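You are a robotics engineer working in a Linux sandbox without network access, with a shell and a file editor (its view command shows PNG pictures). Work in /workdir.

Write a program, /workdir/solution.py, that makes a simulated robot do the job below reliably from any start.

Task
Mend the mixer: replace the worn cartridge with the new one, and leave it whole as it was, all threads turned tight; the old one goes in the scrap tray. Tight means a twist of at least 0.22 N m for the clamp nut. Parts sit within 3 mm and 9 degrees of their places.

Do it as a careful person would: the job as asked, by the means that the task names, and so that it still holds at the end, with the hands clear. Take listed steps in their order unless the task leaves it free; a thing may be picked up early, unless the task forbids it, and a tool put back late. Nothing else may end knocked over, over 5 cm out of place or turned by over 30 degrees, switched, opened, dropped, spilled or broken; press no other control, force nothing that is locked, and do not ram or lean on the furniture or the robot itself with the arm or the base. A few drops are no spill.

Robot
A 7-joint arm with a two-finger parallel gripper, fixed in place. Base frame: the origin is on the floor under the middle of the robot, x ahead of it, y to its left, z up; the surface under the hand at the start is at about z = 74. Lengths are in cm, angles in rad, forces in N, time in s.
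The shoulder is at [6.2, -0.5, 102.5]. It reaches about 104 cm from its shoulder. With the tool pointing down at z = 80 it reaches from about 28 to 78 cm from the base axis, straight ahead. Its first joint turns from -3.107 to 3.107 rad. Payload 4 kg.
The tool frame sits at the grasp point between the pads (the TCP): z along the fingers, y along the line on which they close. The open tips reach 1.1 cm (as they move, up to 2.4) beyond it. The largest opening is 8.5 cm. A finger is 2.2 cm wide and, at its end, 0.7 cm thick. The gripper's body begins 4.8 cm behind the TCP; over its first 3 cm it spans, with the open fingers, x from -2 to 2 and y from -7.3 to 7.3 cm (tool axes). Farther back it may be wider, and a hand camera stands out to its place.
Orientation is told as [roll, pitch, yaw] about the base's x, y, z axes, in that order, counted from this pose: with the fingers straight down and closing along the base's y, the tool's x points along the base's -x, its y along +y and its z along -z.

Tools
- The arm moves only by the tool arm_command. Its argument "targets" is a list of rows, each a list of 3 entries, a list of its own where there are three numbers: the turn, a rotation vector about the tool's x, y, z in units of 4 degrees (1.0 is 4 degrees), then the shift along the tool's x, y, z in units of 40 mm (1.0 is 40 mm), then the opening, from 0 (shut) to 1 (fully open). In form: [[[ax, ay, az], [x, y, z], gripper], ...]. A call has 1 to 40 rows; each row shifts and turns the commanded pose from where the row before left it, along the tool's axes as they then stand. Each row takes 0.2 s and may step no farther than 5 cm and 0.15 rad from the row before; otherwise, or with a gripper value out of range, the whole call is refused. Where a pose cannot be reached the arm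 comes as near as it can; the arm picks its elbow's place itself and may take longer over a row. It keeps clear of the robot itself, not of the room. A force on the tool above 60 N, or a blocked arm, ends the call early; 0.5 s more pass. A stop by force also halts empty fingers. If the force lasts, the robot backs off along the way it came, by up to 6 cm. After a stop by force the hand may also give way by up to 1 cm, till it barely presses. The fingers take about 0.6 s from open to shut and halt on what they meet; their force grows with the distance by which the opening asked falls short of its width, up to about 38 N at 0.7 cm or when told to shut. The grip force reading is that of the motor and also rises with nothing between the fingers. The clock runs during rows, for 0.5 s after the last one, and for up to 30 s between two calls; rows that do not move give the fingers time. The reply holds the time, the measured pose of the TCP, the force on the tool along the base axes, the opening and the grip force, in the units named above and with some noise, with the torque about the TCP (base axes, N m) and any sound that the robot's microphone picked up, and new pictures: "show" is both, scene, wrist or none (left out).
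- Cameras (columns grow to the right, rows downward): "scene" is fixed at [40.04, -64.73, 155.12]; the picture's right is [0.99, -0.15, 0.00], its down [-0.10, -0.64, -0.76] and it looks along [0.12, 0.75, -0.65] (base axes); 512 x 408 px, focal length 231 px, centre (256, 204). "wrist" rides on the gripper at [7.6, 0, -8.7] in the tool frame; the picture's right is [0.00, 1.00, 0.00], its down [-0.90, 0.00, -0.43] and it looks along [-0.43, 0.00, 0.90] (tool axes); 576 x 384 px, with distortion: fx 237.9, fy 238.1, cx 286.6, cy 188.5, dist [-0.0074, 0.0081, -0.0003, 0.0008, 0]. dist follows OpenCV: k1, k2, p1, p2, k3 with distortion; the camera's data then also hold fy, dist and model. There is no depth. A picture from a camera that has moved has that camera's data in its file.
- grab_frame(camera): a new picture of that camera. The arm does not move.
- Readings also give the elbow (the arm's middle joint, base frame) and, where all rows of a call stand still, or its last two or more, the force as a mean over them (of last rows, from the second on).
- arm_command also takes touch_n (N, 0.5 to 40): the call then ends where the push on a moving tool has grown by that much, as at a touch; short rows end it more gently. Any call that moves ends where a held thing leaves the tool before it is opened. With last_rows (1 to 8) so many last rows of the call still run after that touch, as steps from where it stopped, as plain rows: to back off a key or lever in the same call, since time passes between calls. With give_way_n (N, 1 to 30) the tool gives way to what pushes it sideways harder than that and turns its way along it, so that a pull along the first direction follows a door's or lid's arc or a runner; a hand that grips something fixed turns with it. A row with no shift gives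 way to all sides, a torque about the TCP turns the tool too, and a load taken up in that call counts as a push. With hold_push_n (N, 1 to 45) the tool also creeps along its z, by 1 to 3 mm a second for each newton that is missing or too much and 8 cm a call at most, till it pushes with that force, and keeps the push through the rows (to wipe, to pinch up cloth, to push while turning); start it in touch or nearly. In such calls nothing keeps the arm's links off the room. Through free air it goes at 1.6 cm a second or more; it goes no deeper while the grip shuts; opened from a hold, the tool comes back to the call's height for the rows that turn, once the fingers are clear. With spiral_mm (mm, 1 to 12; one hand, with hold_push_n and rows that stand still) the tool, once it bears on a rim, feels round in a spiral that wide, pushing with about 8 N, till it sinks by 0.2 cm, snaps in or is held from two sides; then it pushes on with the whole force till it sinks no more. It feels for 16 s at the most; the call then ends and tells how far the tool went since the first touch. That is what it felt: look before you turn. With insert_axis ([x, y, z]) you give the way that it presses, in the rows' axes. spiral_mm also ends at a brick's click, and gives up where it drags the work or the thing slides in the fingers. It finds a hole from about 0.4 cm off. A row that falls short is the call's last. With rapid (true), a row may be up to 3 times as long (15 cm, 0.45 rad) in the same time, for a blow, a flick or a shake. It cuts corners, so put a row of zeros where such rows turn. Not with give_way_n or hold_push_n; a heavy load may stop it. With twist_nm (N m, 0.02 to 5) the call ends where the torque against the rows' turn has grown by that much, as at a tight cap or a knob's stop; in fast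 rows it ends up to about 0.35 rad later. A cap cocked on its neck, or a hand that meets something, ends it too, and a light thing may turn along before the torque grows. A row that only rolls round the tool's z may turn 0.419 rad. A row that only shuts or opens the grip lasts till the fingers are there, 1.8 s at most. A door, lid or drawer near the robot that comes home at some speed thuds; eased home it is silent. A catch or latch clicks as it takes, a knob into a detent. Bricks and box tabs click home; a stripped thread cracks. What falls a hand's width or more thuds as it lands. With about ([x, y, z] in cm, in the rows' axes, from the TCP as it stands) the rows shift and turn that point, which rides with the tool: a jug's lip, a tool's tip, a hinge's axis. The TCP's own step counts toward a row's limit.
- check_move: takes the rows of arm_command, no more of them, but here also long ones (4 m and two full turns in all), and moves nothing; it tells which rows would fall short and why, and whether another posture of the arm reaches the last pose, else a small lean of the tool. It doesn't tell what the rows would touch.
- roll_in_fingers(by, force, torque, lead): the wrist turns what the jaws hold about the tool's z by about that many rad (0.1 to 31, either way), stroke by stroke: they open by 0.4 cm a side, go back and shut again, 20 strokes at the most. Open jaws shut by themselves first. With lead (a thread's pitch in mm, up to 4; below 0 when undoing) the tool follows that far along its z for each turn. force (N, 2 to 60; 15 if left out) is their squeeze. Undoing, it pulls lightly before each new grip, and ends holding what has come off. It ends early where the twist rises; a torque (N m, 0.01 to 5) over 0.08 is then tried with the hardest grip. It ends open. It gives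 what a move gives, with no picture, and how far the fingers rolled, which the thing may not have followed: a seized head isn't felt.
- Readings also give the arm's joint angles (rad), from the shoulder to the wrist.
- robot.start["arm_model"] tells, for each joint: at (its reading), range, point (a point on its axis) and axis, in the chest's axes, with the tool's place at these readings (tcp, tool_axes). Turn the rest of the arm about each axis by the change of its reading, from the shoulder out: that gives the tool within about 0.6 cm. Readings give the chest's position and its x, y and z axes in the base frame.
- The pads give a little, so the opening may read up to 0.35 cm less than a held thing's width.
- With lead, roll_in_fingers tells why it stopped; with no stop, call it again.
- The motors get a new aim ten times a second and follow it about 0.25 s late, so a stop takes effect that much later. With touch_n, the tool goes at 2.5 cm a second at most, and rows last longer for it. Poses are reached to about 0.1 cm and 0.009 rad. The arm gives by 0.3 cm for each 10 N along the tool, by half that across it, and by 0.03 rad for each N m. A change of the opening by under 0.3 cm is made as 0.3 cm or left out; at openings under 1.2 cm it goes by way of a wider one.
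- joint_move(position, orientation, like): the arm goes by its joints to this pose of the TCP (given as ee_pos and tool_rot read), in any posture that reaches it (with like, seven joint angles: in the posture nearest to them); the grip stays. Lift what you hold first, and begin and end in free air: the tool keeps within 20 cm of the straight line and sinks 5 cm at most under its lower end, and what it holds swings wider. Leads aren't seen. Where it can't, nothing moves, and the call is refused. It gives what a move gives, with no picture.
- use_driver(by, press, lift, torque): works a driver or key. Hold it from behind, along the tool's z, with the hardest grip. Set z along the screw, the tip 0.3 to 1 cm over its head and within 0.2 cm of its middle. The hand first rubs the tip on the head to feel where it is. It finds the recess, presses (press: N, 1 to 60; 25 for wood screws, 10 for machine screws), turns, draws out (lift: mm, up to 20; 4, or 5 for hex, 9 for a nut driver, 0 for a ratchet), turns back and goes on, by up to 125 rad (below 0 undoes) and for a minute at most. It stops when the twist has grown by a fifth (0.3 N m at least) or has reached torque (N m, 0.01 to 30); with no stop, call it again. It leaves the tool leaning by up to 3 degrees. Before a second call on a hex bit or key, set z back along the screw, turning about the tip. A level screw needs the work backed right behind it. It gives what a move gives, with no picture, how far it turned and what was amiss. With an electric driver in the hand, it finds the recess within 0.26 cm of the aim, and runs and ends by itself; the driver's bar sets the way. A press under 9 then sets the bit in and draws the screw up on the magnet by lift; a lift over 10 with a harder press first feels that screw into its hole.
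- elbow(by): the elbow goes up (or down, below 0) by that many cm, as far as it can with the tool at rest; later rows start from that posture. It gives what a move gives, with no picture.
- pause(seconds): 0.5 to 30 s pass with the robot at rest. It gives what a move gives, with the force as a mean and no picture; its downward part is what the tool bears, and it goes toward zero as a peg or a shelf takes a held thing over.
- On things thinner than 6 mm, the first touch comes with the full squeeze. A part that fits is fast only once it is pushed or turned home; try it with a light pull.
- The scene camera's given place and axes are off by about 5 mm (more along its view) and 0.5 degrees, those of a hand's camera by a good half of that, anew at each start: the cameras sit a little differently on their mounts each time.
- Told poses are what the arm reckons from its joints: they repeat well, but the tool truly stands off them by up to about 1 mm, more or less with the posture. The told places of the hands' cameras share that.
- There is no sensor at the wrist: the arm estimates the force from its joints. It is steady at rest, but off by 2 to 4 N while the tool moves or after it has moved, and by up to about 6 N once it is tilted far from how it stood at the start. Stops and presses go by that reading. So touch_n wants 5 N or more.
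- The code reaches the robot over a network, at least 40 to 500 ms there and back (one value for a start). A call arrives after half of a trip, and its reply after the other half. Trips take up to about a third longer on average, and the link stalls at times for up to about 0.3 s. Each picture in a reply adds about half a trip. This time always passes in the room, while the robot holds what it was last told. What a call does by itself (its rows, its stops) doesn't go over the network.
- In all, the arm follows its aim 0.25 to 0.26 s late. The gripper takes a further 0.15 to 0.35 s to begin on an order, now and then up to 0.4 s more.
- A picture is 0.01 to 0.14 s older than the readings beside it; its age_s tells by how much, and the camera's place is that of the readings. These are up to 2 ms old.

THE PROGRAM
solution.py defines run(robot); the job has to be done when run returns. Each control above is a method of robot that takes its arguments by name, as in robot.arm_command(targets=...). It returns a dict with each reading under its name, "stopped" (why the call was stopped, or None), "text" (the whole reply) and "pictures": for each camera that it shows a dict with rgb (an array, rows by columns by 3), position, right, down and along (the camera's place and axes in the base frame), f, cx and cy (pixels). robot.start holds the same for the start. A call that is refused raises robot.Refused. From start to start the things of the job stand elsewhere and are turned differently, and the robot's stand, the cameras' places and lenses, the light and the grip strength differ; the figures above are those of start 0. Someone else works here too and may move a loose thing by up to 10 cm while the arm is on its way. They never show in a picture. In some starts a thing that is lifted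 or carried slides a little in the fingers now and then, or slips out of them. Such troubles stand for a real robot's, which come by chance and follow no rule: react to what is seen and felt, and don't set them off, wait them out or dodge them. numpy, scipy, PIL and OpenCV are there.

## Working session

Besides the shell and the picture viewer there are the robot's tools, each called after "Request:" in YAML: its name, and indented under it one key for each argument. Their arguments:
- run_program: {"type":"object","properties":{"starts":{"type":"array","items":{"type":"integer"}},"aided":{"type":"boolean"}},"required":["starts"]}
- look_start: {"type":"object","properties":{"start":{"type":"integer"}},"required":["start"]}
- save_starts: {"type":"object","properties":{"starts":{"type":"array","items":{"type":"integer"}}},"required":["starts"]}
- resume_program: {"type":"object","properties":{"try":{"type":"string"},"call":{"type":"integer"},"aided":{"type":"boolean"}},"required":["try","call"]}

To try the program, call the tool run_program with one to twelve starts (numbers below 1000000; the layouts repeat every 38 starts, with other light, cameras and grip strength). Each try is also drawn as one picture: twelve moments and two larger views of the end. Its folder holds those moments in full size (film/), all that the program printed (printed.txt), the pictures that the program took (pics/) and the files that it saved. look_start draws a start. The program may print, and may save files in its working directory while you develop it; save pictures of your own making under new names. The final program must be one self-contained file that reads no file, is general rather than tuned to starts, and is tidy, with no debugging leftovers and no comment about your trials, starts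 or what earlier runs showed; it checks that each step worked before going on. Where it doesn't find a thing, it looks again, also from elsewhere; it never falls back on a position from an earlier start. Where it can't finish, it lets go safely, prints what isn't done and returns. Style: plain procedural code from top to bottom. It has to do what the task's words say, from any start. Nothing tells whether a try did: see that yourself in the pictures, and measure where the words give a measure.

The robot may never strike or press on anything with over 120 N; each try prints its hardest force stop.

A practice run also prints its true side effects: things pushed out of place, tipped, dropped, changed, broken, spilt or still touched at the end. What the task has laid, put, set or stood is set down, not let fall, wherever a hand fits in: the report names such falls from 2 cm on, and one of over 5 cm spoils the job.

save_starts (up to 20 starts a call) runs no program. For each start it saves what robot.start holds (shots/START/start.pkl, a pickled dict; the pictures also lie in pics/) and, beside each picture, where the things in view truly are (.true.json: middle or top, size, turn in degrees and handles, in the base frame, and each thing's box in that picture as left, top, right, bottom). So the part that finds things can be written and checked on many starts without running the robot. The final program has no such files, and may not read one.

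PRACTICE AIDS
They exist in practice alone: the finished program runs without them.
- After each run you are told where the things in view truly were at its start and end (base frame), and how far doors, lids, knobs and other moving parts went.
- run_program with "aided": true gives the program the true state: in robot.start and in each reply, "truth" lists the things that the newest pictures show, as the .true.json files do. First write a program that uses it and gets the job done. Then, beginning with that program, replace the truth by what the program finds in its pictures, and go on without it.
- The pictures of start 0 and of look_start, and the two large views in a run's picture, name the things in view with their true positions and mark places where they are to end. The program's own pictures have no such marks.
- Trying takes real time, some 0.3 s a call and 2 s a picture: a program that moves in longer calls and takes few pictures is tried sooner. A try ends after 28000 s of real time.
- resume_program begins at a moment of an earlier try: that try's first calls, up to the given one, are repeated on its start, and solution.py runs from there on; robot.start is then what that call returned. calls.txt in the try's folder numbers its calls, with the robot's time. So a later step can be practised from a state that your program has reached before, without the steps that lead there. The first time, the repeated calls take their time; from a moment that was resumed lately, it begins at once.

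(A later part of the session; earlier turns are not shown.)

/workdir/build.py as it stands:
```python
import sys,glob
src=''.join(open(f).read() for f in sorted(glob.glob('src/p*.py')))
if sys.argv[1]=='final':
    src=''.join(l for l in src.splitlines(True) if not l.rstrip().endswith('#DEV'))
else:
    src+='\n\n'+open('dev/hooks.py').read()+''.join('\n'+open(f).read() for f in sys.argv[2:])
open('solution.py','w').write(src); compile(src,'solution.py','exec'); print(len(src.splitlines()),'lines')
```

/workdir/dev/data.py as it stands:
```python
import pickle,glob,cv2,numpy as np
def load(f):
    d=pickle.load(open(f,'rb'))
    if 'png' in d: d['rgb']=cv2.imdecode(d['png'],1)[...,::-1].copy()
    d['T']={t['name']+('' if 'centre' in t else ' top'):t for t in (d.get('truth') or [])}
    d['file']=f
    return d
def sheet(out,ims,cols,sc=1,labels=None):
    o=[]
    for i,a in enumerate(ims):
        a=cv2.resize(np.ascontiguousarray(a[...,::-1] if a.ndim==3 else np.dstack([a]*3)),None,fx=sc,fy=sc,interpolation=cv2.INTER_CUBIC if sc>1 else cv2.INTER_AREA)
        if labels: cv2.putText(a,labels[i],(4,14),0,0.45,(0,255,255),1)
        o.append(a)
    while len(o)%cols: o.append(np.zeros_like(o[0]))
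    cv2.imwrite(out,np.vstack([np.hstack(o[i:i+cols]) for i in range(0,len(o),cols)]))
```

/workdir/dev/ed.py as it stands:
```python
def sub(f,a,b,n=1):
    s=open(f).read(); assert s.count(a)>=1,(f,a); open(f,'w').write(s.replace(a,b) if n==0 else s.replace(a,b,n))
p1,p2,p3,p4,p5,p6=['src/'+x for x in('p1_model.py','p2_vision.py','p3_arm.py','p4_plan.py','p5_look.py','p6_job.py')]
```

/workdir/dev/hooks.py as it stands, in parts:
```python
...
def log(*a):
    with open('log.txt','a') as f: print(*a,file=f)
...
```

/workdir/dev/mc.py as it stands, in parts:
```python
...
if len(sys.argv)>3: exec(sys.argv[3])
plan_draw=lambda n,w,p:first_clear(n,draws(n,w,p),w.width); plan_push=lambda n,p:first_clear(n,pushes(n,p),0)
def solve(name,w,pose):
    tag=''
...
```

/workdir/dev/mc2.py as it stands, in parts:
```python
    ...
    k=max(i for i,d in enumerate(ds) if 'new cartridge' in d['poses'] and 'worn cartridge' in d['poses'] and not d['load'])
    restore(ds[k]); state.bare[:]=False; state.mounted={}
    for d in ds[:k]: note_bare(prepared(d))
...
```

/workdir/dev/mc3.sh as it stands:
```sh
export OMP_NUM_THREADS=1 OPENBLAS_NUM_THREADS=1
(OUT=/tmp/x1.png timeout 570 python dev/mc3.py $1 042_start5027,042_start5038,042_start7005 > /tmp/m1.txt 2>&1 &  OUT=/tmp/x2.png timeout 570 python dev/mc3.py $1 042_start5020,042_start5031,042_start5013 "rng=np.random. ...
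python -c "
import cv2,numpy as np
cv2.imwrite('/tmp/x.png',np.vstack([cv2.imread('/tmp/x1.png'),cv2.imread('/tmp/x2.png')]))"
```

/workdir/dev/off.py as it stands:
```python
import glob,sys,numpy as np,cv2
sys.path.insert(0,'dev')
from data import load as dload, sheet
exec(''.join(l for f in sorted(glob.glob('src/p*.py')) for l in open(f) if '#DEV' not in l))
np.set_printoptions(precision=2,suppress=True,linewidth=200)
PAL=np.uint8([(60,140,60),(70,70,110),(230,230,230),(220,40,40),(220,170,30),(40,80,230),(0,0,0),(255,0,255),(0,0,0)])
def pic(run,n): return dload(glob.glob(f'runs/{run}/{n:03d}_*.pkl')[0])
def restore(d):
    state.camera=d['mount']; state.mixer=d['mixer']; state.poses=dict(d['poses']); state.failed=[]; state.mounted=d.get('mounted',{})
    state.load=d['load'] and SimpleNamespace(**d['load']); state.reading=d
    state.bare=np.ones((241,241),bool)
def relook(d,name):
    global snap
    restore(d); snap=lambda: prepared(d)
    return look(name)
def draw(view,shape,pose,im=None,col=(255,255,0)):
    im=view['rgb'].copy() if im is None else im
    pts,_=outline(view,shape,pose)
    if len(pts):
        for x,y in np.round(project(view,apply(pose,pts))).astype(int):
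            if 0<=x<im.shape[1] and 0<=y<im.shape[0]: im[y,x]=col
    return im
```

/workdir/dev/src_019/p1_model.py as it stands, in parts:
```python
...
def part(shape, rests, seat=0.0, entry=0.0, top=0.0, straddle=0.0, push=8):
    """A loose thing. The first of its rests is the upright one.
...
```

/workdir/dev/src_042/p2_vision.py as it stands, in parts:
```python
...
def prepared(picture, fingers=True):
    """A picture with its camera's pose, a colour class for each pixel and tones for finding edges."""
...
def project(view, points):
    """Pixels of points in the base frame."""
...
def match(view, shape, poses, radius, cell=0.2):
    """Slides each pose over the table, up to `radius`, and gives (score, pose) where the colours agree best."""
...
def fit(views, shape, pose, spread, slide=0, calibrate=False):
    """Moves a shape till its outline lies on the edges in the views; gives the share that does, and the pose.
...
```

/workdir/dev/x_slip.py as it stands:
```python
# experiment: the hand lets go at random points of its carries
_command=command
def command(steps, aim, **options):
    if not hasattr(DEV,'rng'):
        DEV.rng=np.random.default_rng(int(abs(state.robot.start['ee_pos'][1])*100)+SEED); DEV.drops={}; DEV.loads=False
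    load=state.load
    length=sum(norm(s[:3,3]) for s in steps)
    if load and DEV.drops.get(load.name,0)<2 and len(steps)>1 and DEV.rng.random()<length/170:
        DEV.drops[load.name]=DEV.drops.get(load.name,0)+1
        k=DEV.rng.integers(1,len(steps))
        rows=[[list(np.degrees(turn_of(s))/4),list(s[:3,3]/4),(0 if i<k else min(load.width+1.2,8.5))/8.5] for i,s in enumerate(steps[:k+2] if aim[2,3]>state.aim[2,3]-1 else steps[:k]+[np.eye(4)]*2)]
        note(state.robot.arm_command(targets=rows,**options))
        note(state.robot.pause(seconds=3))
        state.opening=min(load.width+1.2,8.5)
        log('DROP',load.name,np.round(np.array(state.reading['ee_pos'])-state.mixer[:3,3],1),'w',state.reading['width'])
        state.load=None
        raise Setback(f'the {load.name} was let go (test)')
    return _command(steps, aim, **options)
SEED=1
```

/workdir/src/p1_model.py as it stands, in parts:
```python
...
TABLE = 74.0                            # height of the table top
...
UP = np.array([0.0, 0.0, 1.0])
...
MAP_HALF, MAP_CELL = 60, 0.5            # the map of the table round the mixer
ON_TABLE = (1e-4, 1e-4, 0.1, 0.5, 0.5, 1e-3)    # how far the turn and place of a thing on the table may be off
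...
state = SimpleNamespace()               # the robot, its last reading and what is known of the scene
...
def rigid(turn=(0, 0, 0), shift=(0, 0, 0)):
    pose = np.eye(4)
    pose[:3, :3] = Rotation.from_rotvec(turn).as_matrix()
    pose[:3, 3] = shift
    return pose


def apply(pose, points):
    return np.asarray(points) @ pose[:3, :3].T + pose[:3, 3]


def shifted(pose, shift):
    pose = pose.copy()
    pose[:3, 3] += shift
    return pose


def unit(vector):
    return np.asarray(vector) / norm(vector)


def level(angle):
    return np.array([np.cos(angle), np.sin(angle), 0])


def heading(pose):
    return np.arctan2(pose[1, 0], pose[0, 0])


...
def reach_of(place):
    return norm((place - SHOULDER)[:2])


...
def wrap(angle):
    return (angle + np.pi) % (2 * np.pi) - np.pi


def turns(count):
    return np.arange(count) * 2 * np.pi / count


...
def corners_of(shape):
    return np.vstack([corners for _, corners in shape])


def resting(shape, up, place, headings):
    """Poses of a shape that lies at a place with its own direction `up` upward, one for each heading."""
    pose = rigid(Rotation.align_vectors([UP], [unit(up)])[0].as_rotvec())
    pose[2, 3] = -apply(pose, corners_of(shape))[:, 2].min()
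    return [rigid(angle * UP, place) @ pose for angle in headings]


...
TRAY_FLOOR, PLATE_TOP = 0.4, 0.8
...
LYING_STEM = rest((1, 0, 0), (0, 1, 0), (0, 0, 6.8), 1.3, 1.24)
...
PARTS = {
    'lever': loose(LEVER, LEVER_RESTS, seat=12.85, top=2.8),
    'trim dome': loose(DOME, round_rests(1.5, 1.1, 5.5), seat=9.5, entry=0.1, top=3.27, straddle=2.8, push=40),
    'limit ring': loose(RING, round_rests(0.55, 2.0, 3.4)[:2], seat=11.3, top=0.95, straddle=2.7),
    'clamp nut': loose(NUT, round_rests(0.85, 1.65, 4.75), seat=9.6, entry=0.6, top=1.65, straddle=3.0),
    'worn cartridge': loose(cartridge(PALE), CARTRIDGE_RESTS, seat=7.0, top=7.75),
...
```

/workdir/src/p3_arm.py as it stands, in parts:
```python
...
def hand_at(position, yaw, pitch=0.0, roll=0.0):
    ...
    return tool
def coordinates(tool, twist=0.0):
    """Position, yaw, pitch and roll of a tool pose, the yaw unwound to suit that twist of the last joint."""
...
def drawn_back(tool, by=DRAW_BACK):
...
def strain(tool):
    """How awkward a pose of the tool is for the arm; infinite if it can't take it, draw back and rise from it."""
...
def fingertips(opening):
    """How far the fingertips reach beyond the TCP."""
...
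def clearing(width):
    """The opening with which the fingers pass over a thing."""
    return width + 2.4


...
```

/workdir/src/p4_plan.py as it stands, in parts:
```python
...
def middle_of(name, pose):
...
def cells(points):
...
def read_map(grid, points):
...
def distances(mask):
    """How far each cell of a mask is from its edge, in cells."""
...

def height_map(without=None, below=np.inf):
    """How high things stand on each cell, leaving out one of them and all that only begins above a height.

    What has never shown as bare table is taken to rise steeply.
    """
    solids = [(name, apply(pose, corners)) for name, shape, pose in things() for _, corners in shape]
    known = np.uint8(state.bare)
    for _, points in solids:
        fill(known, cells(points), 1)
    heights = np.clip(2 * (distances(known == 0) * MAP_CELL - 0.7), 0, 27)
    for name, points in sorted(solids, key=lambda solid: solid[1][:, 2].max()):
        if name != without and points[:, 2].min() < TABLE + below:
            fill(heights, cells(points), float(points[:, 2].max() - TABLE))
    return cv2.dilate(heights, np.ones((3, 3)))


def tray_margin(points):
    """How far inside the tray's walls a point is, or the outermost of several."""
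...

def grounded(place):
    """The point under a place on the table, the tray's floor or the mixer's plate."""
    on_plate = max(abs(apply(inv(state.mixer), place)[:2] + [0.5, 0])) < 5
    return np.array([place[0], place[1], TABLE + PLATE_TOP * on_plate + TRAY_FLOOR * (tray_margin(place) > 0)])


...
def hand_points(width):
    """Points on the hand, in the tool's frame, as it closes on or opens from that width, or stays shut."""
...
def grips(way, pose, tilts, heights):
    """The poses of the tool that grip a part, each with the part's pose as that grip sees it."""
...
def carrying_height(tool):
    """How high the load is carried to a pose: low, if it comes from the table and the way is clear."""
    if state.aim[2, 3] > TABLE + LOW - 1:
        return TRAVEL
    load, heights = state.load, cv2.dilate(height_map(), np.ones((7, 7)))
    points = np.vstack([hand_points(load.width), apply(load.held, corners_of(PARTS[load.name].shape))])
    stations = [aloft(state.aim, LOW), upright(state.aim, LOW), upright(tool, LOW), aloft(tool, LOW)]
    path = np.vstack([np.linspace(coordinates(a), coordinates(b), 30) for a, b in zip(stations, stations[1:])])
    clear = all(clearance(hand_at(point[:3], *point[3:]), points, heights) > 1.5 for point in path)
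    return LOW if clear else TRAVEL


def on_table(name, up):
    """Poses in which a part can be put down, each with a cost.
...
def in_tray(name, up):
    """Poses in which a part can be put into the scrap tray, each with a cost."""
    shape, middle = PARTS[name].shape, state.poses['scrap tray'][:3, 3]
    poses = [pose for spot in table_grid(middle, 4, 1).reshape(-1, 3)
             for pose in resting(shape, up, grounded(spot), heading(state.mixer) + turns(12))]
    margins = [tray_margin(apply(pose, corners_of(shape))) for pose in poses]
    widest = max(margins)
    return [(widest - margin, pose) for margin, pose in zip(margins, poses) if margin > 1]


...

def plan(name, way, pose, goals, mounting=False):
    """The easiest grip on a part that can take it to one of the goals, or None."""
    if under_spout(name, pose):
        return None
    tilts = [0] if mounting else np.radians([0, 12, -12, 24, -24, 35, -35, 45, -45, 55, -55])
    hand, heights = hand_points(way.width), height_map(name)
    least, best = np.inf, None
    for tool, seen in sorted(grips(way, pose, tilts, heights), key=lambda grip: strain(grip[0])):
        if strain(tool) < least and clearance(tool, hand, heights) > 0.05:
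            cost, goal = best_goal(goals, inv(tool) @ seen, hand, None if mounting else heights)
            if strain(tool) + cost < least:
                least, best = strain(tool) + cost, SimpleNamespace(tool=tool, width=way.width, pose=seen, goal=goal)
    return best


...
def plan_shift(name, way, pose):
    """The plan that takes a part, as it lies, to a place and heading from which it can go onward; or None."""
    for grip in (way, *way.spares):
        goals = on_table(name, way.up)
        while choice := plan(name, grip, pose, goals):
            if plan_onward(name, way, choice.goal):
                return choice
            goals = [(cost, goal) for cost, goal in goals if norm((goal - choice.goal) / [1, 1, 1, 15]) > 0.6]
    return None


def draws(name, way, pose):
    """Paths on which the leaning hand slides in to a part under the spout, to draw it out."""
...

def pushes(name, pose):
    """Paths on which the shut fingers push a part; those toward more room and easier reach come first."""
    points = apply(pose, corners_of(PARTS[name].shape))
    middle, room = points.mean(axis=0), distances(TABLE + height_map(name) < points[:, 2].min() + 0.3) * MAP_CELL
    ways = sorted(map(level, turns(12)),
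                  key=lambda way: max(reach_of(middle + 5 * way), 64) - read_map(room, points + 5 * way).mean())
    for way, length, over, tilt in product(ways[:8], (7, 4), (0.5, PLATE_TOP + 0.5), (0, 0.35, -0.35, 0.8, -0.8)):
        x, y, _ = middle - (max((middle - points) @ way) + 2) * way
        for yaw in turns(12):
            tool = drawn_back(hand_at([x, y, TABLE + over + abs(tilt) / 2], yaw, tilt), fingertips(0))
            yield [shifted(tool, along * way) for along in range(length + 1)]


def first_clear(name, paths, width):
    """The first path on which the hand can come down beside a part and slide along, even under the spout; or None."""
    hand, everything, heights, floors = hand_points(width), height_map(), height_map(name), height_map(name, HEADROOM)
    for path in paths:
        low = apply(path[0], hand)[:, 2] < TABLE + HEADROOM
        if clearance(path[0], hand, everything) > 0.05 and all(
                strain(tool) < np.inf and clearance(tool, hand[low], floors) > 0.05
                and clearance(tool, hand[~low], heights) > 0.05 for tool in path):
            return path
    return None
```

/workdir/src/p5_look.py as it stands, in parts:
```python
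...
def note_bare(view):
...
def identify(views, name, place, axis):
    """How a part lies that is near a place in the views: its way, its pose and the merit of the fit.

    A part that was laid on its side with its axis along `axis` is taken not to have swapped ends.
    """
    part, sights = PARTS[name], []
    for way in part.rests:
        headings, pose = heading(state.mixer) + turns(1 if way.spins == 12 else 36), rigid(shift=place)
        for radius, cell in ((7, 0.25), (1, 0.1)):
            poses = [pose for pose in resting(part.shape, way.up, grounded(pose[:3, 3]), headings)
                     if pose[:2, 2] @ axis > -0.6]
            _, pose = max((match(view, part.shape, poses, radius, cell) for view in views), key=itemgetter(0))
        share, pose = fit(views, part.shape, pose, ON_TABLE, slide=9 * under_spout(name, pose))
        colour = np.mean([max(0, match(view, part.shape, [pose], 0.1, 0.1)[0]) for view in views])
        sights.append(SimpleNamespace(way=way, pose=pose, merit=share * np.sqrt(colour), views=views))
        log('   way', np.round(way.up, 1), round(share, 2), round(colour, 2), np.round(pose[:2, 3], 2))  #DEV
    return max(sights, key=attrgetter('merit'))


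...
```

```bash
cd /workdir && grep -v "^      \.\|way \[" runs/046_start5027/log.txt | cut -c1-150 | head -20; ls runs/046_start5027 | head -14; python - <<'E'
exec(open('dev/off.py').read())
fs=sorted(glob.glob('runs/046_start5027/*.pkl')); ds=[dload(f) for f in fs[:9]]
restore(ds[8]); state.bare[:]=False
for d in ds[:8]: note_bare(prepared(d))
name='worn cartridge'; pose=state.poses[name]; way=PARTS[name].rests[1]; state.aim=pose
print(pose)
H=height_map(name)
for g in (way,LYING_STEM):
  for tool,_ in grips(g,pose,np.radians([0,12,-12,24,-24,35,-35]),H):
    hp=hand_points(g.width); P=apply(tool,hp); c=P[:,2]-TABLE-read_map(H,P)
    print(g.width,coordinates(tool),strain(tool),c.min().round(2),hp[c.argmin()],P[c.argmin()])
E
```

```text
SIGHT scrap tray merit 0.71 up [0. 0. 1.] [69.49  2.57] err [-0.11  0.07 -0.  ] yaw err -90.1 true tilt 0
SIGHT worn cartridge merit 0.55 up [1. 0. 0.] [64.27  9.1 ] err [-0.08 -0.04 -0.9 ] yaw err -26.1 true tilt 90
SETBACK the hand cannot get at the worn cartridge
SIGHT scrap tray merit 0.64 up [0. 0. 1.] [69.48  2.58] err [-0.12  0.08 -0.  ] yaw err -90.2 true tilt 0
SIGHT worn cartridge merit 0.54 up [1. 0. 0.] [64.28  9.07] err [-0.07 -0.05 -0.9 ] yaw err -170.4 true tilt 90
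PUSH worn cartridge [70.24 15.78 77.7   3.14  0.    0.  ] [68.24 12.31 77.7 ]
SIGHT scrap tray merit 0.63 up [0. 0. 1.] [69.49  2.53] err [-0.11  0.03  0.  ] yaw err -90.2 true tilt 0
SIGHT worn cartridge merit 0.65 up [1. 0. 0.] [63.92  9.12] err [ 0.15  0.03 -0.9 ] yaw err 68.8 true tilt 90
PUSH worn cartridge [72.67 12.79 77.7   2.62  0.    0.  ] [69.21 10.79 77.7 ]
SIGHT scrap tray merit 0.48 up [0. 0. 1.] [69.82  1.34] err [-0.08 -0.06  0.  ] yaw err -90.0 true tilt 0
SIGHT scrap tray merit 0.62 up [0. 0. 1.] [69.76  1.47] err [-0.14  0.07 -0.  ] yaw err -89.9 true tilt 0
SIGHT worn cartridge merit 0.70 up [1. 0. 0.] [63.17  7.36] err [ 0.08  0.07 -0.6 ] yaw err -47.5 true tilt 88
PUSH worn cartridge [71.93 11.13 77.7   2.62  0.    0.  ] [68.46  9.13 77.7 ]
SIGHT scrap tray merit 0.57 up [0. 0. 1.] [70.01  0.74] err [-0.09 -0.06  0.  ] yaw err -89.7 true tilt 0
SIGHT worn cartridge merit 0.66 up [1. 0. 0.] [62.76  6.81] err [0.12 0.02 0.1 ] yaw err -139.4 true tilt 102
PUSH worn cartridge [71.45 10.17 77.7   2.62  0.    0.  ] [67.98  8.17 77.7 ]
SIGHT scrap tray merit 0.62 up [0. 0. 1.] [70.02  0.58] err [-0.18  0.08 -0.  ] yaw err -90.4 true tilt 0
SIGHT worn cartridge merit 0.59 up [1. 0. 0.] [61.99  6.13] err [0.05 0.06 0.1 ] yaw err -6.2 true tilt 105
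PUSH worn cartridge [70.68  9.51 77.7   2.62  0.    0.  ] [67.22  7.51 77.7 ]
SIGHT scrap tray merit 0.63 up [0. 0. 1.] [70.14  0.29] err [-0.06  0.09 -0.  ] yaw err -89.7 true tilt 0
001_run--module>.pkl
002_run--module>.pkl
003_run--module>.pkl
004_run--module>.pkl
005_look_from-inspect.pkl
006_look_from-inspect.pkl
007_look_from-likely_places.pkl
008_look_from-inspect.pkl
009_look_from-inspect.pkl
010_look_from-inspect.pkl
011_look_from-inspect.pkl
012_look_from-inspect.pkl
013_look_from-inspect.pkl
014_look_from-inspect.pklTraceback (most recent call last):
  File "<stdin>", line 5, in <module>
KeyError: 'worn cartridge'
```

```bash
cd /workdir && cat > /tmp/t.py <<'E'
exec(open('dev/off.py').read())
fs=sorted(glob.glob('runs/046_start5027/*.pkl')); ds=[dload(f) for f in fs[:13]]
restore(ds[12]); state.bare[:]=False
for d in ds[:12]: note_bare(prepared(d))
name='worn cartridge'; pose=state.poses[name]; way=PARTS[name].rests[1]; state.aim=pose
print(pose)
H=height_map(name)
for g in (way,LYING_STEM):
  for tool,_ in grips(g,pose,np.radians([0,12,-12,24,-24,35,-35]),H):
    hp=hand_points(g.width); P=apply(tool,hp); c=P[:,2]-TABLE-read_map(H,P)
    print(g.width,coordinates(tool),strain(tool),c.min().round(2),hp[c.argmin()],P[c.argmin()])
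print(plan_shift(name,way,pose))
E
python /tmp/t.py
```

```text
Traceback (most recent call last):
  File "/tmp/t.py", line 5, in <module>
    name='worn cartridge'; pose=state.poses[name]; way=PARTS[name].rests[1]; state.aim=pose
                                ~~~~~~~~~~~^^^^^^
KeyError: 'worn cartridge'
```

```bash
cd /workdir && sed -i 's/fs\[:13\]/fs[:25]/; s/restore(ds\[12\])/restore(next(d for d in ds if "worn cartridge" in d["poses"])); state.poses["scrap tray"]=ds[0]["poses"]["scrap tray"]/' /tmp/t.py && python /tmp/t.py
```

```text
[[-0.    0.46  0.89 64.27]
 [ 0.   -0.89  0.46  9.1 ]
 [ 1.    0.    0.   75.75]
 [ 0.    0.    0.    1.  ]]
None
```

```bash
cd /workdir && grep -n "picture" runs/045_start7005/log.txt | sed -n 44,56p; python - <<'E'
import glob,re,numpy as np
E=[]
for f in sorted(glob.glob('runs/0[34]*/log.txt')):
    for l in open(f):
        m=re.match(r'SIGHT new cartridge merit (\S+) up \[0. 0. 1.\].*yaw err (\S+) true tilt 0',l)
        if m and float(m[1])>.5:
            E.append(float(m[2]))
            if abs(E[-1])>7: print(f,l.strip())
print(len(E),np.percentile(np.abs(E),[50,90,99]))
E
```

```text
198:      . picture 44 look_from-inspect
205:      . picture 45 pick_up-install
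214:      . picture 46 look_from-inspect
216:      . picture 47 look_from-inspect
223:      . picture 48 pick_up-install
232:      . picture 49 look_from-inspect
234:      . picture 50 look_from-inspect
241:      . picture 51 pick_up-install
265:      . picture 52 look_from-inspect
267:      . picture 53 look_from-inspect
275:      . picture 54 pick_up-install
300:      . picture 55 look_from-inspect
302:      . picture 56 look_from-inspect
runs/033_start5008/log.txt SIGHT new cartridge merit 0.82 up [0. 0. 1.] [ 41.34 -13.49] err [-0.01  0.05 -0.02] yaw err 8.4 true tilt 0
runs/039_start37/log.txt SIGHT new cartridge merit 0.75 up [0. 0. 1.] [ 72.31 -10.23] err [ 0.11  0.02 -0.03] yaw err -8.5 true tilt 0
runs/039_start37/log.txt SIGHT new cartridge merit 0.75 up [0. 0. 1.] [ 72.28 -10.25] err [ 0.11 -0.01 -0.02] yaw err -20.4 true tilt 0
runs/039_start5042/log.txt SIGHT new cartridge merit 0.74 up [0. 0. 1.] [ 54.55 -21.03] err [ 0.07  0.12 -0.02] yaw err 81.0 true tilt 0
runs/040_start37/log.txt SIGHT new cartridge merit 0.77 up [0. 0. 1.] [ 72.28 -10.24] err [ 0.08  0.01 -0.03] yaw err -8.7 true tilt 0
runs/040_start37/log.txt SIGHT new cartridge merit 0.75 up [0. 0. 1.] [ 72.3  -10.23] err [ 0.1   0.02 -0.02] yaw err -8.6 true tilt 0
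runs/040_start6003/log.txt SIGHT new cartridge merit 0.83 up [0. 0. 1.] [ 72.26 -10.36] err [ 0.06 -0.01 -0.02] yaw err -8.4 true tilt 0
runs/042_start6003/log.txt SIGHT new cartridge merit 0.77 up [0. 0. 1.] [ 72.26 -10.37] err [ 0.09 -0.02 -0.03] yaw err -20.1 true tilt 0
runs/042_start6003/log.txt SIGHT new cartridge merit 0.78 up [0. 0. 1.] [ 72.29 -10.33] err [ 0.11  0.01 -0.03] yaw err -19.2 true tilt 0
runs/042_start7005/log.txt SIGHT new cartridge merit 0.74 up [0. 0. 1.] [53.27 -7.45] err [-0.1   0.1  -0.03] yaw err 48.5 true tilt 0
runs/043_start6003/log.txt SIGHT new cartridge merit 0.76 up [0. 0. 1.] [ 72.27 -10.39] err [ 0.1  -0.04 -0.03] yaw err -19.2 true tilt 0
runs/043_start7003/log.txt SIGHT new cartridge merit 0.78 up [0. 0. 1.] [48.77  5.32] err [ 0.   -0.01 -0.02] yaw err 7.3 true tilt 0
runs/043_start7003/log.txt SIGHT new cartridge merit 0.74 up [0. 0. 1.] [ 68.54 -16.2 ] err [-0.13 -0.05 -0.03] yaw err 25.7 true tilt 0
runs/043_start7003/log.txt SIGHT new cartridge merit 0.74 up [0. 0. 1.] [ 68.56 -16.22] err [-0.11 -0.07 -0.02] yaw err 25.4 true tilt 0
runs/045_start37/log.txt SIGHT new cartridge merit 0.78 up [0. 0. 1.] [ 72.28 -10.25] err [ 0.08  0.   -0.03] yaw err -8.8 true tilt 0
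runs/045_start7005/log.txt SIGHT new cartridge merit 0.74 up [0. 0. 1.] [53.29 -7.44] err [-0.11  0.11 -0.02] yaw err 58.3 true tilt 0
runs/045_start7005/log.txt SIGHT new cartridge merit 0.74 up [0. 0. 1.] [53.25 -7.41] err [-0.15  0.04 -0.03] yaw err 58.5 true tilt 0
177 [ 0.5    6.54  58.348]
```

```bash
cd /workdir && cat > dev/yaw.py <<'E'
exec(open('dev/off.py').read())
import re,time
cases=[]
for f in sorted(glob.glob('runs/0[34]*/log.txt')):
    pics=[]
    for l in open(f):
        m=re.search(r'picture (\d+) look_from-inspect',l)
        if m: pics.append(int(m[1]))
        m=re.match(r'SIGHT new cartridge merit (\S+) up \[0. 0. 1.\] \[(.*?)\].*yaw err (\S+) true tilt 0',l)
        if m and float(m[1])>.5 and glob.glob(f[:-7]+'%03d_*'%pics[-1]): cases.append((f[5:-8],pics[-2:],np.array(m[2].split()+[74],float),float(m[3])))
name='new cartridge'; shape=PARTS[name].shape
def get(c):
    ds=[pic(c[0],n) for n in c[1]]
    for d in ds:
        if not isinstance(d['mounted'],dict): d['mounted']=dict.fromkeys(d['mounted'],0)
    views=[relook(d,name) for d in ds]; t=[t for t in ds[-1]['truth'] if t['name']==name][0]
    return views,np.radians(t['yaw']+90)
E
cat > /tmp/t.py <<'E'
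exec(open('dev/yaw.py').read())
print(len(cases)); ims=[]
for c in [c for c in cases if abs(c[3])>7][::2]:
    views,true=get(c); s=identify(views,name,c[2],np.zeros(2)); t=time.time()
    R=[fit(views,shape,s.pose@rigid(a*UP),ON_TABLE) for a in turns(12)]
    R=[(round(sh,2),round(float(np.mean([match(v,shape,[p],0.1,0.1)[0] for v in views])),2),round(np.degrees(wrap(heading(p)-true)))) for sh,p in R]
    print(c[0],c[3],R[0],sorted(R)[::-1][:6],'%.1fs'%(time.time()-t))
    for v in views:
        x,y=project(v,middle_of(name,s.pose)).astype(int); ims.append(cv2.resize(v['rgb'][max(y-32,0):y+32,x-32:x+32],(220,220),interpolation=cv2.INTER_CUBIC))
while len(ims)%6: ims.append(0*ims[0])
cv2.imwrite('/tmp/a.png',np.vstack([np.hstack(ims[i:i+6]) for i in range(0,len(ims),6)])[...,::-1])
E
python /tmp/t.py | sed 's/np.float64//g'
```

```text
177
033_start5008 8.4 (np.float32(0.97), 0.75, 0) [(np.float32(0.97), 0.75, 0), (np.float32(0.91), 0.66, 29), (np.float32(0.89), 0.64, -150), (np.float32(0.89), 0.63, 180), (np.float32(0.88), 0.65, -90), (np.float32(0.88), 0.64, 150)] 0.3s
039_start37 -20.4 (np.float32(0.96), 0.72, 0) [(np.float32(0.96), 0.72, 0), (np.float32(0.88), 0.64, -30), (np.float32(0.87), 0.62, 90), (np.float32(0.87), 0.61, -90), (np.float32(0.86), 0.61, 180), (np.float32(0.85), 0.63, 30)] 0.3s
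040_start37 -8.7 (np.float32(0.88), 0.68, -20) [(np.float32(0.91), 0.66, 11), (np.float32(0.88), 0.68, -20), (np.float32(0.87), 0.61, 101), (np.float32(0.87), 0.61, -170), (np.float32(0.86), 0.61, 71), (np.float32(0.84), 0.63, -49)] 0.3s
040_start6003 -8.4 (np.float32(0.99), 0.74, 0) [(np.float32(0.99), 0.74, 0), (np.float32(0.92), 0.68, -30), (np.float32(0.9), 0.66, 91), (np.float32(0.9), 0.65, 120), (np.float32(0.9), 0.64, -89), (np.float32(0.9), 0.64, -180)] 0.4s
042_start6003 -19.2 (np.float32(0.95), 0.75, -7) [(np.float32(0.95), 0.75, -7), (np.float32(0.91), 0.68, 22), (np.float32(0.9), 0.67, -37), (np.float32(0.9), 0.65, 173), (np.float32(0.9), 0.65, 82), (np.float32(0.9), 0.65, -158)] 0.3s
043_start6003 -19.2 (np.float32(0.9), 0.72, -20) [(np.float32(0.94), 0.71, 11), (np.float32(0.9), 0.72, -20), (np.float32(0.9), 0.65, 101), (np.float32(0.9), 0.65, -170), (np.float32(0.88), 0.65, 71), (np.float32(0.88), 0.65, -80)] 0.3s
043_start7003 25.7 (np.float32(0.95), 0.72, 4) [(np.float32(0.95), 0.72, 4), (np.float32(0.9), 0.65, 35), (np.float32(0.89), 0.63, -115), (np.float32(0.88), 0.63, -84), (np.float32(0.88), 0.62, 125), (np.float32(0.88), 0.62, 95)] 0.3s
045_start37 -8.8 (np.float32(0.94), 0.69, -9) [(np.float32(0.94), 0.69, -9), (np.float32(0.89), 0.61, 81), (np.float32(0.88), 0.64, -39), (np.float32(0.88), 0.62, 22), (np.float32(0.87), 0.62, 111), (np.float32(0.87), 0.6, 171)] 0.3s
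045_start7005 58.5 (np.float32(0.97), 0.71, 0) [(np.float32(0.97), 0.71, 0), (np.float32(0.92), 0.62, -90), (np.float32(0.91), 0.67, 60), (np.float32(0.91), 0.64, 30), (np.float32(0.91), 0.63, 90), (np.float32(0.91), 0.62, 180)] 0.4s
```

View /tmp/a.png

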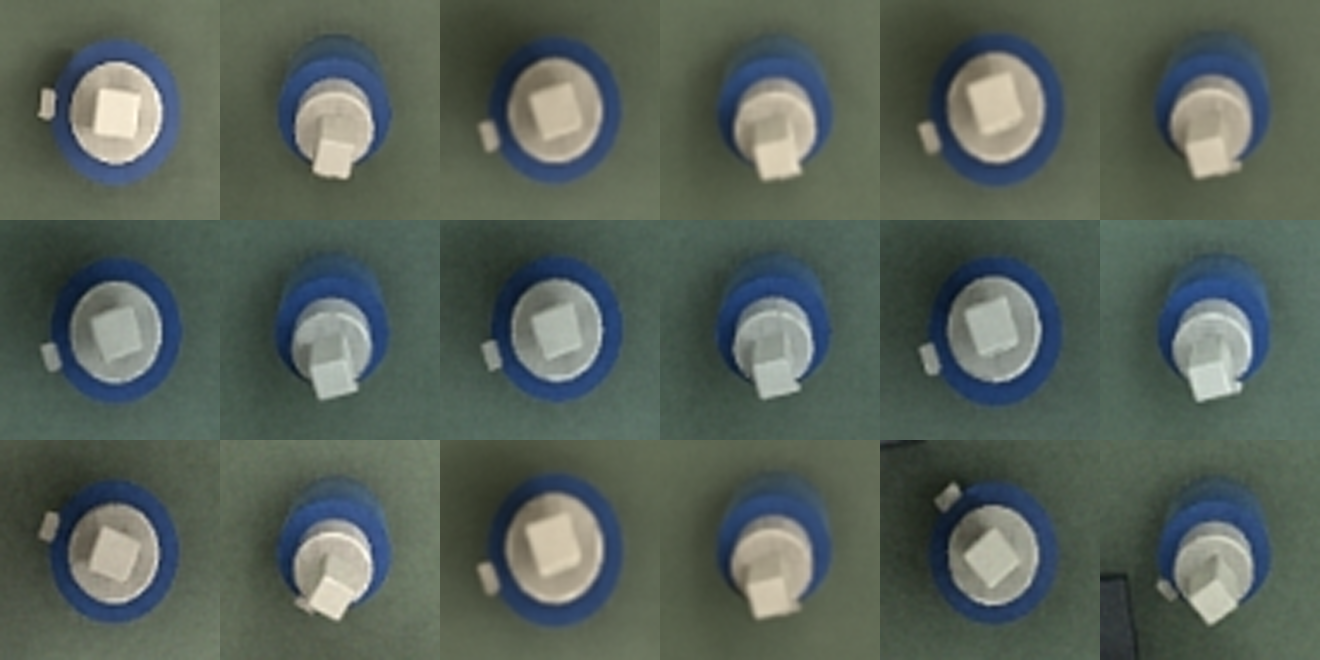

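```bash
cd /workdir && cat dev/ident.py | head -40; python - <<'E'
exec(open('dev/ed.py').read())
sub(p5,'''    for way in part.rests:
        headings, pose = heading(state.mixer) + turns(1 if way.spins == 12 else 36), rigid(shift=place)
        for radius, cell in ((7, 0.25), (1, 0.1)):
            poses = [pose for pose in resting(part.shape, way.up, grounded(pose[:3, 3]), headings)
                     if pose[:2, 2] @ axis > -0.6]
            _, pose = max((match(view, part.shape, poses, radius, cell) for view in views), key=itemgetter(0))
''','''    for way, guide in product(part.rests, views):
        headings, pose = heading(state.mixer) + turns(1 if way.spins == 12 else 36), rigid(shift=place)
        for radius, cell in ((7, 0.25), (1, 0.1)):
            poses = resting(part.shape, way.up, (*pose[:2, 3], ground_under(apply(pose, way.centre))), headings)
            _, pose = match(guide, part.shape, [pose for pose in poses if pose[:2, 2] @ axis > -0.6], radius, cell)
''')
sub(p4,'''def grounded(place):
    """The point under a place on the table, the tray's floor or the mixer's plate."""
    on_plate = max(abs(apply(inv(state.mixer), place)[:2] + [0.5, 0])) < 5
    return np.array([place[0], place[1], TABLE + PLATE_TOP * on_plate + TRAY_FLOOR * (tray_margin(place) > 0)])
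''','''def ground_under(place):
    """The height of the table, the tray's floor or the mixer's plate, whichever is under a place."""
    on_plate = max(abs(apply(inv(state.mixer), place)[:2] + [0.5, 0])) < 5
    return TABLE + PLATE_TOP * on_plate + TRAY_FLOOR * (tray_margin(place) > 0)
''')
sub(p4,'grounded(spot)','spot + TRAY_FLOOR * UP')
sub(p3,'return width + 2.4','return width + min(1.1 + width / 2, 2.4)')
s=open(p4).read()
i=s.index('def pushes'); j=s.index('def first_clear')
s=s[:i]+'''def pushes(name, pose):
    """Paths on which the shut fingers push a part toward more room or easier reach, the best first."""
    points = apply(pose, corners_of(PARTS[name].shape))
    middle, free = points.mean(axis=0), TABLE + height_map(name) < points[:, 2].min() + 0.3
    room = (distances(free) - 5 * distances(~free)) * MAP_CELL

    def ease(shift):
        return read_map(room, points + shift).mean() - max(reach_of(middle + shift), 64) / 2

    shifts = [length * level(angle) for length in (2, 5) for angle in turns(12)]
    shifts = sorted((shift for shift in shifts if ease(shift) > ease(0)), key=ease, reverse=True)
    for shift, over, tilt, yaw in product(shifts, (0.5, PLATE_TOP + 0.5), (0, 0.35, -0.35, 0.8, -0.8), turns(12)):
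        x, y, _ = middle - max((middle - points) @ unit(shift)) * unit(shift)
        tool = drawn_back(hand_at([x, y, TABLE + over + abs(tilt) / 2], yaw, tilt), fingertips(0))
        yield [shifted(tool, step) for step in np.linspace(-2 * unit(shift), shift, 6)]


'''+s[j:]
open(p4,'w').write(s)
open('dev/off.py','a').write("def grounded(p): return np.array([p[0],p[1],ground_under(p)])\n")
E
cat > /tmp/t2.py <<'E'
exec(open('dev/yaw.py').read())
E=[]
for c in cases:
    views,true=get(c); s=identify(views,name,c[2],np.zeros(2)); E.append(np.degrees(wrap(heading(s.pose)-true)))
print(np.sort(np.abs(E))[-10:],np.median(np.abs(E)))
E
python /tmp/t2.py; bash dev/mc3.sh 5
```

```text
# offline: re-identify from the saved pairs of views
exec(open('dev/off.py').read())
import re
if len(sys.argv)>3: exec(sys.argv[3])
TN={'lever':'mixer lever'}
for run in sys.argv[1].split(','):
    L=open(f'runs/{run}/log.txt').read().split('\n'); pics=[]; seen=set()
    for l in L:
        if m:=re.match(r'\s+\. picture (\d+) look_from-inspect',l): pics.append(int(m[1]))
        if m:=re.match(r'SIGHT (.*) merit (\S+) up \[(.*?)\] \[(.*?)\]',l):
            name=m[1]; place=np.array([*map(float,m[4].split()),74]); ds=[pic(run,n) for n in pics[-2:]]
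            restore(ds[1]); rel=apply(inv(state.mixer),place)
            key=(name,*np.round(place[:2]/3))
            if key in seen or (sys.argv[2]=='under' and not(-16<rel[0]<-5 and abs(rel[1])<5)): continue
            seen.add(key)
            s=identify([relook(d,name) for d in ds],name,place,np.zeros(2))
            t=[t for d in ds for t in d['truth'] or [] if t['name']==TN.get(name,name) and 'centre' in t]
            c=corners_of(PARTS[name].shape); mid=apply(s.pose,(c.min(0)+c.max(0))/2)
            print(run,pics[-1],name,'was',m[2],'now %.2f'%s.merit,np.round(s.way.up,1),apply(inv(state.mixer),s.pose[:3,3])[:2],'err',(mid-t[0]['centre'])[:2] if t else '?')
[1.72 1.74 2.07 2.1  2.42 3.31 3.34 3.82 4.92 5.37] 0.46280660986064603
[(('clamp nut', 'X'), 2), (('clamp nut', 'ok'), 13), (('lever', 'X'), 2), (('lever', 'ok'), 13), (('limit ring', 'X'), 4), (('limit ring', 'ok'), 11), (('new cartridge', 'ok'), 15), (('trim dome', 'X'), 1), (('trim dome', 'ok'), 14), (('worn cartridge', 'X'), 3), (('worn cartridge', 'ok'), 12)]
[(('clamp nut', 'X'), 3), (('clamp nut', 'ok'), 12), (('lever', 'L'), 1), (('lever', 'X'), 1), (('lever', 'ok'), 13), (('limit ring', 'L'), 1), (('limit ring', 'X'), 1), (('limit ring', 'ok'), 13), (('new cartridge', 'ok'), 15), (('trim dome', 'X'), 1), (('trim dome', 'ok'), 14), (('worn cartridge', 'X'), 1), (('worn cartridge', 'ok'), 14)]
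21
```

```bash
cd /workdir && export OMP_NUM_THREADS=1; (timeout 560 python dev/ident.py 043_start7001,043_start6003,045_start7004 all > /tmp/m1.txt 2>&1 & timeout 560 python dev/ident.py 043_start7010,042_start7005,042_start5031 all > /tmp/m2.txt 2>&1; wait); cat /tmp/m1.txt /tmp/m2.txt | python -c "
import sys,re,numpy as np
n=0;d=[]
for l in sys.stdin:
    m=re.search(r'was (\S+) now (\S+).*err (.*)',l)
    if not m: print(l); continue
    n+=1; a,b=float(m[1]),float(m[2]); e=np.abs(np.array(m[3].strip('[]').split(),float)).max() if '[' in m[3] else 9; d.append(b-a)
    if b<a-0.06 or (b>0.45 and e>0.45): print(l.strip())
print(n,np.mean(d))"; python build.py dev dev/x_reset.py
```

```text
043_start7001 73 trim dome was 0.07 now 0.77 [-0. -0. -1.] [ -2.53 -18.93] err ?
043_start7001 76 trim dome was 0.79 now 0.78 [-0. -0. -1.] [ -2.53 -18.81] err ?
043_start7001 129 clamp nut was 0.06 now 0.51 [-0. -0. -1.] [ 12.11 -15.91] err ?
043_start7001 132 clamp nut was 0.85 now 0.85 [-0. -0. -1.] [ 12.04 -15.82] err ?
043_start7001 140 clamp nut was 0.88 now 0.88 [1. 0. 0.] [-15.71  12.5 ] err ?
043_start7001 152 worn cartridge was 0.86 now 0.85 [0. 0. 1.] [ 8.69 -3.23] err ?
043_start7001 158 worn cartridge was 0.55 now 0.56 [1. 0. 0.] [ 6.91 -2.33] err ?
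043_start7001 162 worn cartridge was 0.77 now 0.79 [1. 0. 0.] [11.68 -6.09] err ?
043_start7001 172 new cartridge was 0.81 now 0.82 [0. 0. 1.] [  5.48 -14.85] err ?
043_start7001 181 new cartridge was 0.71 now 0.72 [0. 0. 1.] [-1.78  9.88] err ?
142 0.025211267605633803
1333 lines
```

Request:
resume_program:
  try: "042_start5027"
  call: 140
  aided: true

```text
start 5027: the program ran to its end; ended at 525 s after 92 calls; force stops 0; side effects: mx worn was dropped, not set down; picture: runs/047_start5027/film.png
truly, at the start (base frame, cm): new cartridge middle [46.0, 1.2, 77.9], turned -50.0 degrees; mixer lever middle [59.7, 14.0, 88.6], turned -90.0 degrees; trim dome middle [62.5, 14.0, 85.2], turned -90.0 degrees; scrap tray top [69.4, 2.8, 74.4], turned 111.0 degrees
truly, at the end (base frame, cm): new cartridge middle [46.0, 1.2, 77.9], turned -50.0 degrees; limit ring middle [44.4, 23.1, 74.5], turned -90.0 degrees; mixer lever middle [44.9, -15.8, 75.8], turned -90.0 degrees; clamp nut middle [62.5, 32.1, 74.9], turned 83.0 degrees; trim dome middle [50.6, 35.2, 75.7], turned -90.0 degrees; worn cartridge middle [67.8, 10.9, 76.8], turned 116.0 degrees; scrap tray top [69.6, 2.5, 74.4], turned 112.0 degrees; scrap tray middle [69.6, 2.5, 75.5], turned 112.0 degrees
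Setback: the hand cannot get at the worn cartridge.
Setback: the hand cannot get at the worn cartridge.
Setback: the hand cannot get at the worn cartridge.
Setback: the hand cannot get at the worn cartridge.
Setback: the hand cannot get at the worn cartridge.
Setback: the hand cannot get at the worn cartridge.
Setback: the hand cannot get at the worn cartridge.
Setback: the hand cannot get at the worn cartridge.
Setback: the hand cannot get at the worn cartridge.
Setback: the hand cannot get at the worn cartridge.
False
```

```bash
cd /workdir && cat > /tmp/t.py <<'E'
exec(open('dev/off.py').read())
fs=sorted(glob.glob('runs/047_start5027/*.pkl')); ds=[dload(f) for f in fs[:25]]
restore(next(d for d in ds if "worn cartridge" in d["poses"])); state.bare[:]=False
for d in ds[:12]: note_bare(prepared(d))
name='worn cartridge'; pose=state.poses[name]; way=PARTS[name].rests[1]; state.aim=pose
print(pose)
H=height_map(name); g=LYING_STEM; print(tray_margin(apply(pose,g.centre)))
for tool,_ in grips(g,pose,np.radians([0,12,-12,24,-24,35,-35]),0*H):
    hp=hand_points(g.width); P=apply(tool,hp); c=P[:,2]-TABLE-read_map(H,P)
    print(g.width,coordinates(tool),round(strain(tool),2),c.min().round(2),hp[c.argmin()],P[c.argmin()],c[:24].min().round(2),max(tray_margin(p) for p in P[:24]).round(2))
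print(plan_shift(name,way,pose))
E
python /tmp/t.py
```

```text
[[-0.    0.44  0.9  64.35]
 [-0.   -0.9   0.44  9.21]
 [ 1.    0.    0.   76.55]
 [ 0.    0.    0.    1.  ]]
-infTraceback (most recent call last):
  File "/tmp/t.py", line 10, in <module>
    print(g.width,coordinates(tool),round(strain(tool),2),c.min().round(2),hp[c.argmin()],P[c.argmin()],c[:24].min().round(2),max(tray_margin(p) for p in P[:24]).round(2))
                                                                                                                              ^^^^^^^^^^^^^^^^^^^^^^^^^^^^^^^^^^^^^^^^^
AttributeError: 'float' object has no attribute 'round'
```

```bash
cd /workdir && sed -i 's/state.bare\[:\]=False/state.bare[:]=False; state.poses["scrap tray"]=ds[10]["poses"].get("scrap tray",ds[0]["poses"]["scrap tray"])/' /tmp/t.py && python /tmp/t.py
```

```text
[[-0.    0.44  0.9  64.35]
 [-0.   -0.9   0.44  9.21]
 [ 1.    0.    0.   76.55]
 [ 0.    0.    0.    1.  ]]
-3.5265334360319063
1.24 [70.45 12.22 77.85  3.6   0.    0.  ] 0.02 -1.52 [-1.1   2.18  2.37] [70.42  9.78 75.48] -1.52 -1.27
1.24 [70.2  12.1  77.82  3.6   0.21  0.  ] 0.08 -3.42 [-1.7  -4.98 -3.9 ] [65.78 15.47 81.28] 1.28 -1.29
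1.24 [70.69 12.34 77.82  3.6  -0.21 -0.  ] inf -1.27 [-1.1   2.18  2.37] [70.24  9.69 75.73] -1.27 -1.25
1.24 [69.97 11.99 77.74  3.6   0.42  0.  ] 0.29 -4.79 [-1.4  -3.48 -3.  ] [66.19 14.   79.91] 1.13 -1.31
1.24 [70.92 12.45 77.74  3.6  -0.42  0.  ] inf -0.36 [0.   2.18 1.2 ] [71.45 10.28 76.64] 1.13 -1.24
1.24 [69.78 11.89 77.61  3.6   0.61  0.  ] inf -6.08 [-1.25 -3.68 -2.1 ] [66.15 14.21 78.62] 1.04 -1.33
1.24 [71.11 12.55 77.61  3.6  -0.61  0.  ] inf -0.37 [0.   2.18 1.2 ] [71.46 10.29 76.63] 1.04 -1.24
1.24 [70.45 12.22 77.85  0.46  0.    0.  ] inf -1.52 [ 0.   -2.18  2.37] [71.41 10.26 75.48] -1.52 -1.27
1.24 [70.69 12.34 77.82  0.46  0.21  0.  ] inf -1.27 [ 1.1  -2.18  2.37] [70.24  9.69 75.73] -1.27 -1.25
1.24 [70.2  12.1  77.82  0.46 -0.21  0.  ] inf -3.42 [ 1.7   4.98 -3.9 ] [65.78 15.47 81.28] 1.28 -1.29
1.24 [70.92 12.45 77.74  0.46  0.42 -0.  ] inf -0.36 [ 0.   -2.18  1.2 ] [71.45 10.28 76.64] 1.13 -1.24
1.24 [69.97 11.99 77.74  0.46 -0.42  0.  ] inf -4.79 [ 1.4   3.48 -3.  ] [66.19 14.   79.91] 1.13 -1.31
1.24 [71.11 12.55 77.61  0.46  0.61 -0.  ] inf -0.37 [ 0.   -2.18  1.2 ] [71.46 10.29 76.63] 1.04 -1.24
1.24 [69.78 11.89 77.61  0.46 -0.61  0.  ] inf -6.08 [ 1.25  3.68 -2.1 ] [66.15 14.21 78.62] 1.04 -1.33
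None
```

```bash
cd /workdir && python - <<'E'
exec(open('dev/ed.py').read())
sub(p4,'''def height_map(without=None, below=np.inf):
    """How high things stand on each cell, leaving out one of them and all that only begins above a height.

    What has never shown as bare table is taken to rise steeply.
''','''def height_map(without=None, below=np.inf, margin=1):
    """How high things stand on each cell, leaving out one of them and all that only begins above a height.

    What has never shown as bare table is taken to rise steeply. All is widened by a margin of so many cells.
''')
sub(p4,'return cv2.dilate(heights, np.ones((3, 3)))','return cv2.dilate(heights, np.ones((2 * margin + 1, 2 * margin + 1)))')
sub(p4,'cv2.dilate(height_map(), np.ones((7, 7)))','height_map(margin=4)')
sub(p4,'def plan(name, way, pose, goals, mounting=False):','def plan(name, way, pose, goals, mounting=False, margin=1):')
sub(p4,'''    hand, heights = hand_points(way.width), height_map(name)
    least''','''    hand, heights = hand_points(way.width), height_map(name, margin=margin)
    least''')
sub(p4,'''    for grip in (way, *way.spares):
        goals = on_table(name, way.up)
        while choice := plan(name, grip, pose, goals):''','''    for margin, grip in product((1, 0), (way, *way.spares)):
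        goals = on_table(name, way.up)
        while choice := plan(name, grip, pose, goals, margin=margin):''')
s=open('dev/mc2.py').read()
s=s.replace("name='new cartridge';","plan_draw=lambda n,w,p:first_clear(n,draws(n,w,p),w.width)\nname='new cartridge';").replace("state.mounted={}","state.mounted={}; state.aim=state.mixer")
open('dev/mc2.py','w').write(s)
E
python /tmp/t.py | tail -9 | cut -c1-100; bash dev/mc3.sh 5; OMP_NUM_THREADS=1 timeout 400 python dev/mc2.py 25 045_start26,045_start7005,045_start7008,045_start5028
```

```text
       [ 0.44, -0.9 ,  0.  , 12.22],
       [ 0.  ,  0.  , -1.  , 77.85],
       [ 0.  ,  0.  ,  0.  ,  1.  ]]), width=1.24, pose=array([[-0.  ,  0.44,  0.9 , 64.35],
       [-0.  , -0.9 ,  0.44,  9.21],
       [ 1.  ,  0.  ,  0.  , 76.55],
       [ 0.  ,  0.  ,  0.  ,  1.  ]]), goal=array([[-0.  , -0.5 ,  0.86, 56.48],
       [ 0.  , -0.86, -0.5 , -6.9 ],
       [ 1.  ,  0.  ,  0.  , 75.75],
       [ 0.  ,  0.  ,  0.  ,  1.  ]]))
[(('clamp nut', 'X'), 2), (('clamp nut', 'ok'), 13), (('lever', 'X'), 1), (('lever', 'ok'), 14), (('limit ring', 'X'), 4), (('limit ring', 'ok'), 11), (('new cartridge', 'ok'), 15), (('trim dome', 'ok'), 15), (('worn cartridge', 'X'), 3), (('worn cartridge', 'ok'), 12)]
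[(('clamp nut', 'X'), 1), (('clamp nut', 'ok'), 14), (('lever', 'L'), 1), (('lever', 'X'), 1), (('lever', 'ok'), 13), (('limit ring', 'X'), 1), (('limit ring', 'ok'), 14), (('new cartridge', 'ok'), 15), (('trim dome', 'X'), 1), (('trim dome', 'ok'), 14), (('worn cartridge', 'X'), 1), (('worn cartridge', 'ok'), 14)]
16
045_start26 shift1.24 [-9.5 -4.1] (np.float64(0.99), array([1.73, 0.  , 0.  ])) 0.4s
045_start7005 ok [-9.3 -6.4] (np.float64(1.88), array([3.7, 0. , 0. ])) 0.1s
045_start7005 X [-13.7  -0.4] None 0.2s
045_start7005 X [-10.4  -3.7] None 0.2s
045_start7008 ok [-13.8  -5.7] (np.float64(2.53), array([1.7, 0. , 0. ])) 0.1s
045_start5028 ok [ -9.1 -11.3] (np.float64(4.81), array([2.3, 0. , 0. ])) 0.1s
045_start5028 X [-10.   -3.5] None 0.2s
Counter({'ok': 87, 'shift1.24': 6, 'shift1.00': 4, 'X': 3}) [0.3  0.36 0.36 0.38 0.58 0.62 0.7  0.73]
```

```bash
cd /workdir && python build.py dev dev/x_reset.py
```

```text
1333 lines
```

Request:
resume_program:
  try: "042_start5027"
  call: 140
  aided: true

```text
start 5027: the program ran to its end; ended at 509 s after 66 calls; force stops 0; side effects: none; picture: runs/048_start5027/film.png
truly, at the start (base frame, cm): new cartridge middle [46.0, 1.2, 77.9], turned -50.0 degrees; mixer lever middle [59.7, 14.0, 88.6], turned -90.0 degrees; trim dome middle [62.5, 14.0, 85.2], turned -90.0 degrees; scrap tray top [69.4, 2.8, 74.4], turned 111.0 degrees
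truly, at the end (base frame, cm): new cartridge middle [46.0, 1.2, 77.9], turned -50.0 degrees; limit ring middle [44.4, 23.1, 74.5], turned -90.0 degrees; mixer lever middle [44.9, -15.8, 75.8], turned -90.0 degrees; clamp nut middle [62.5, 32.1, 74.9], turned 83.0 degrees; trim dome middle [50.6, 35.2, 75.7], turned -90.0 degrees; worn cartridge middle [70.5, 2.5, 76.1], turned -90.0 degrees; scrap tray top [69.6, 2.5, 74.4], turned 112.0 degrees; scrap tray middle [69.6, 2.5, 75.5], turned 112.0 degrees
True
```

```bash
cd /workdir && python build.py dev dev/x_slip.py
```

```text
1343 lines
```

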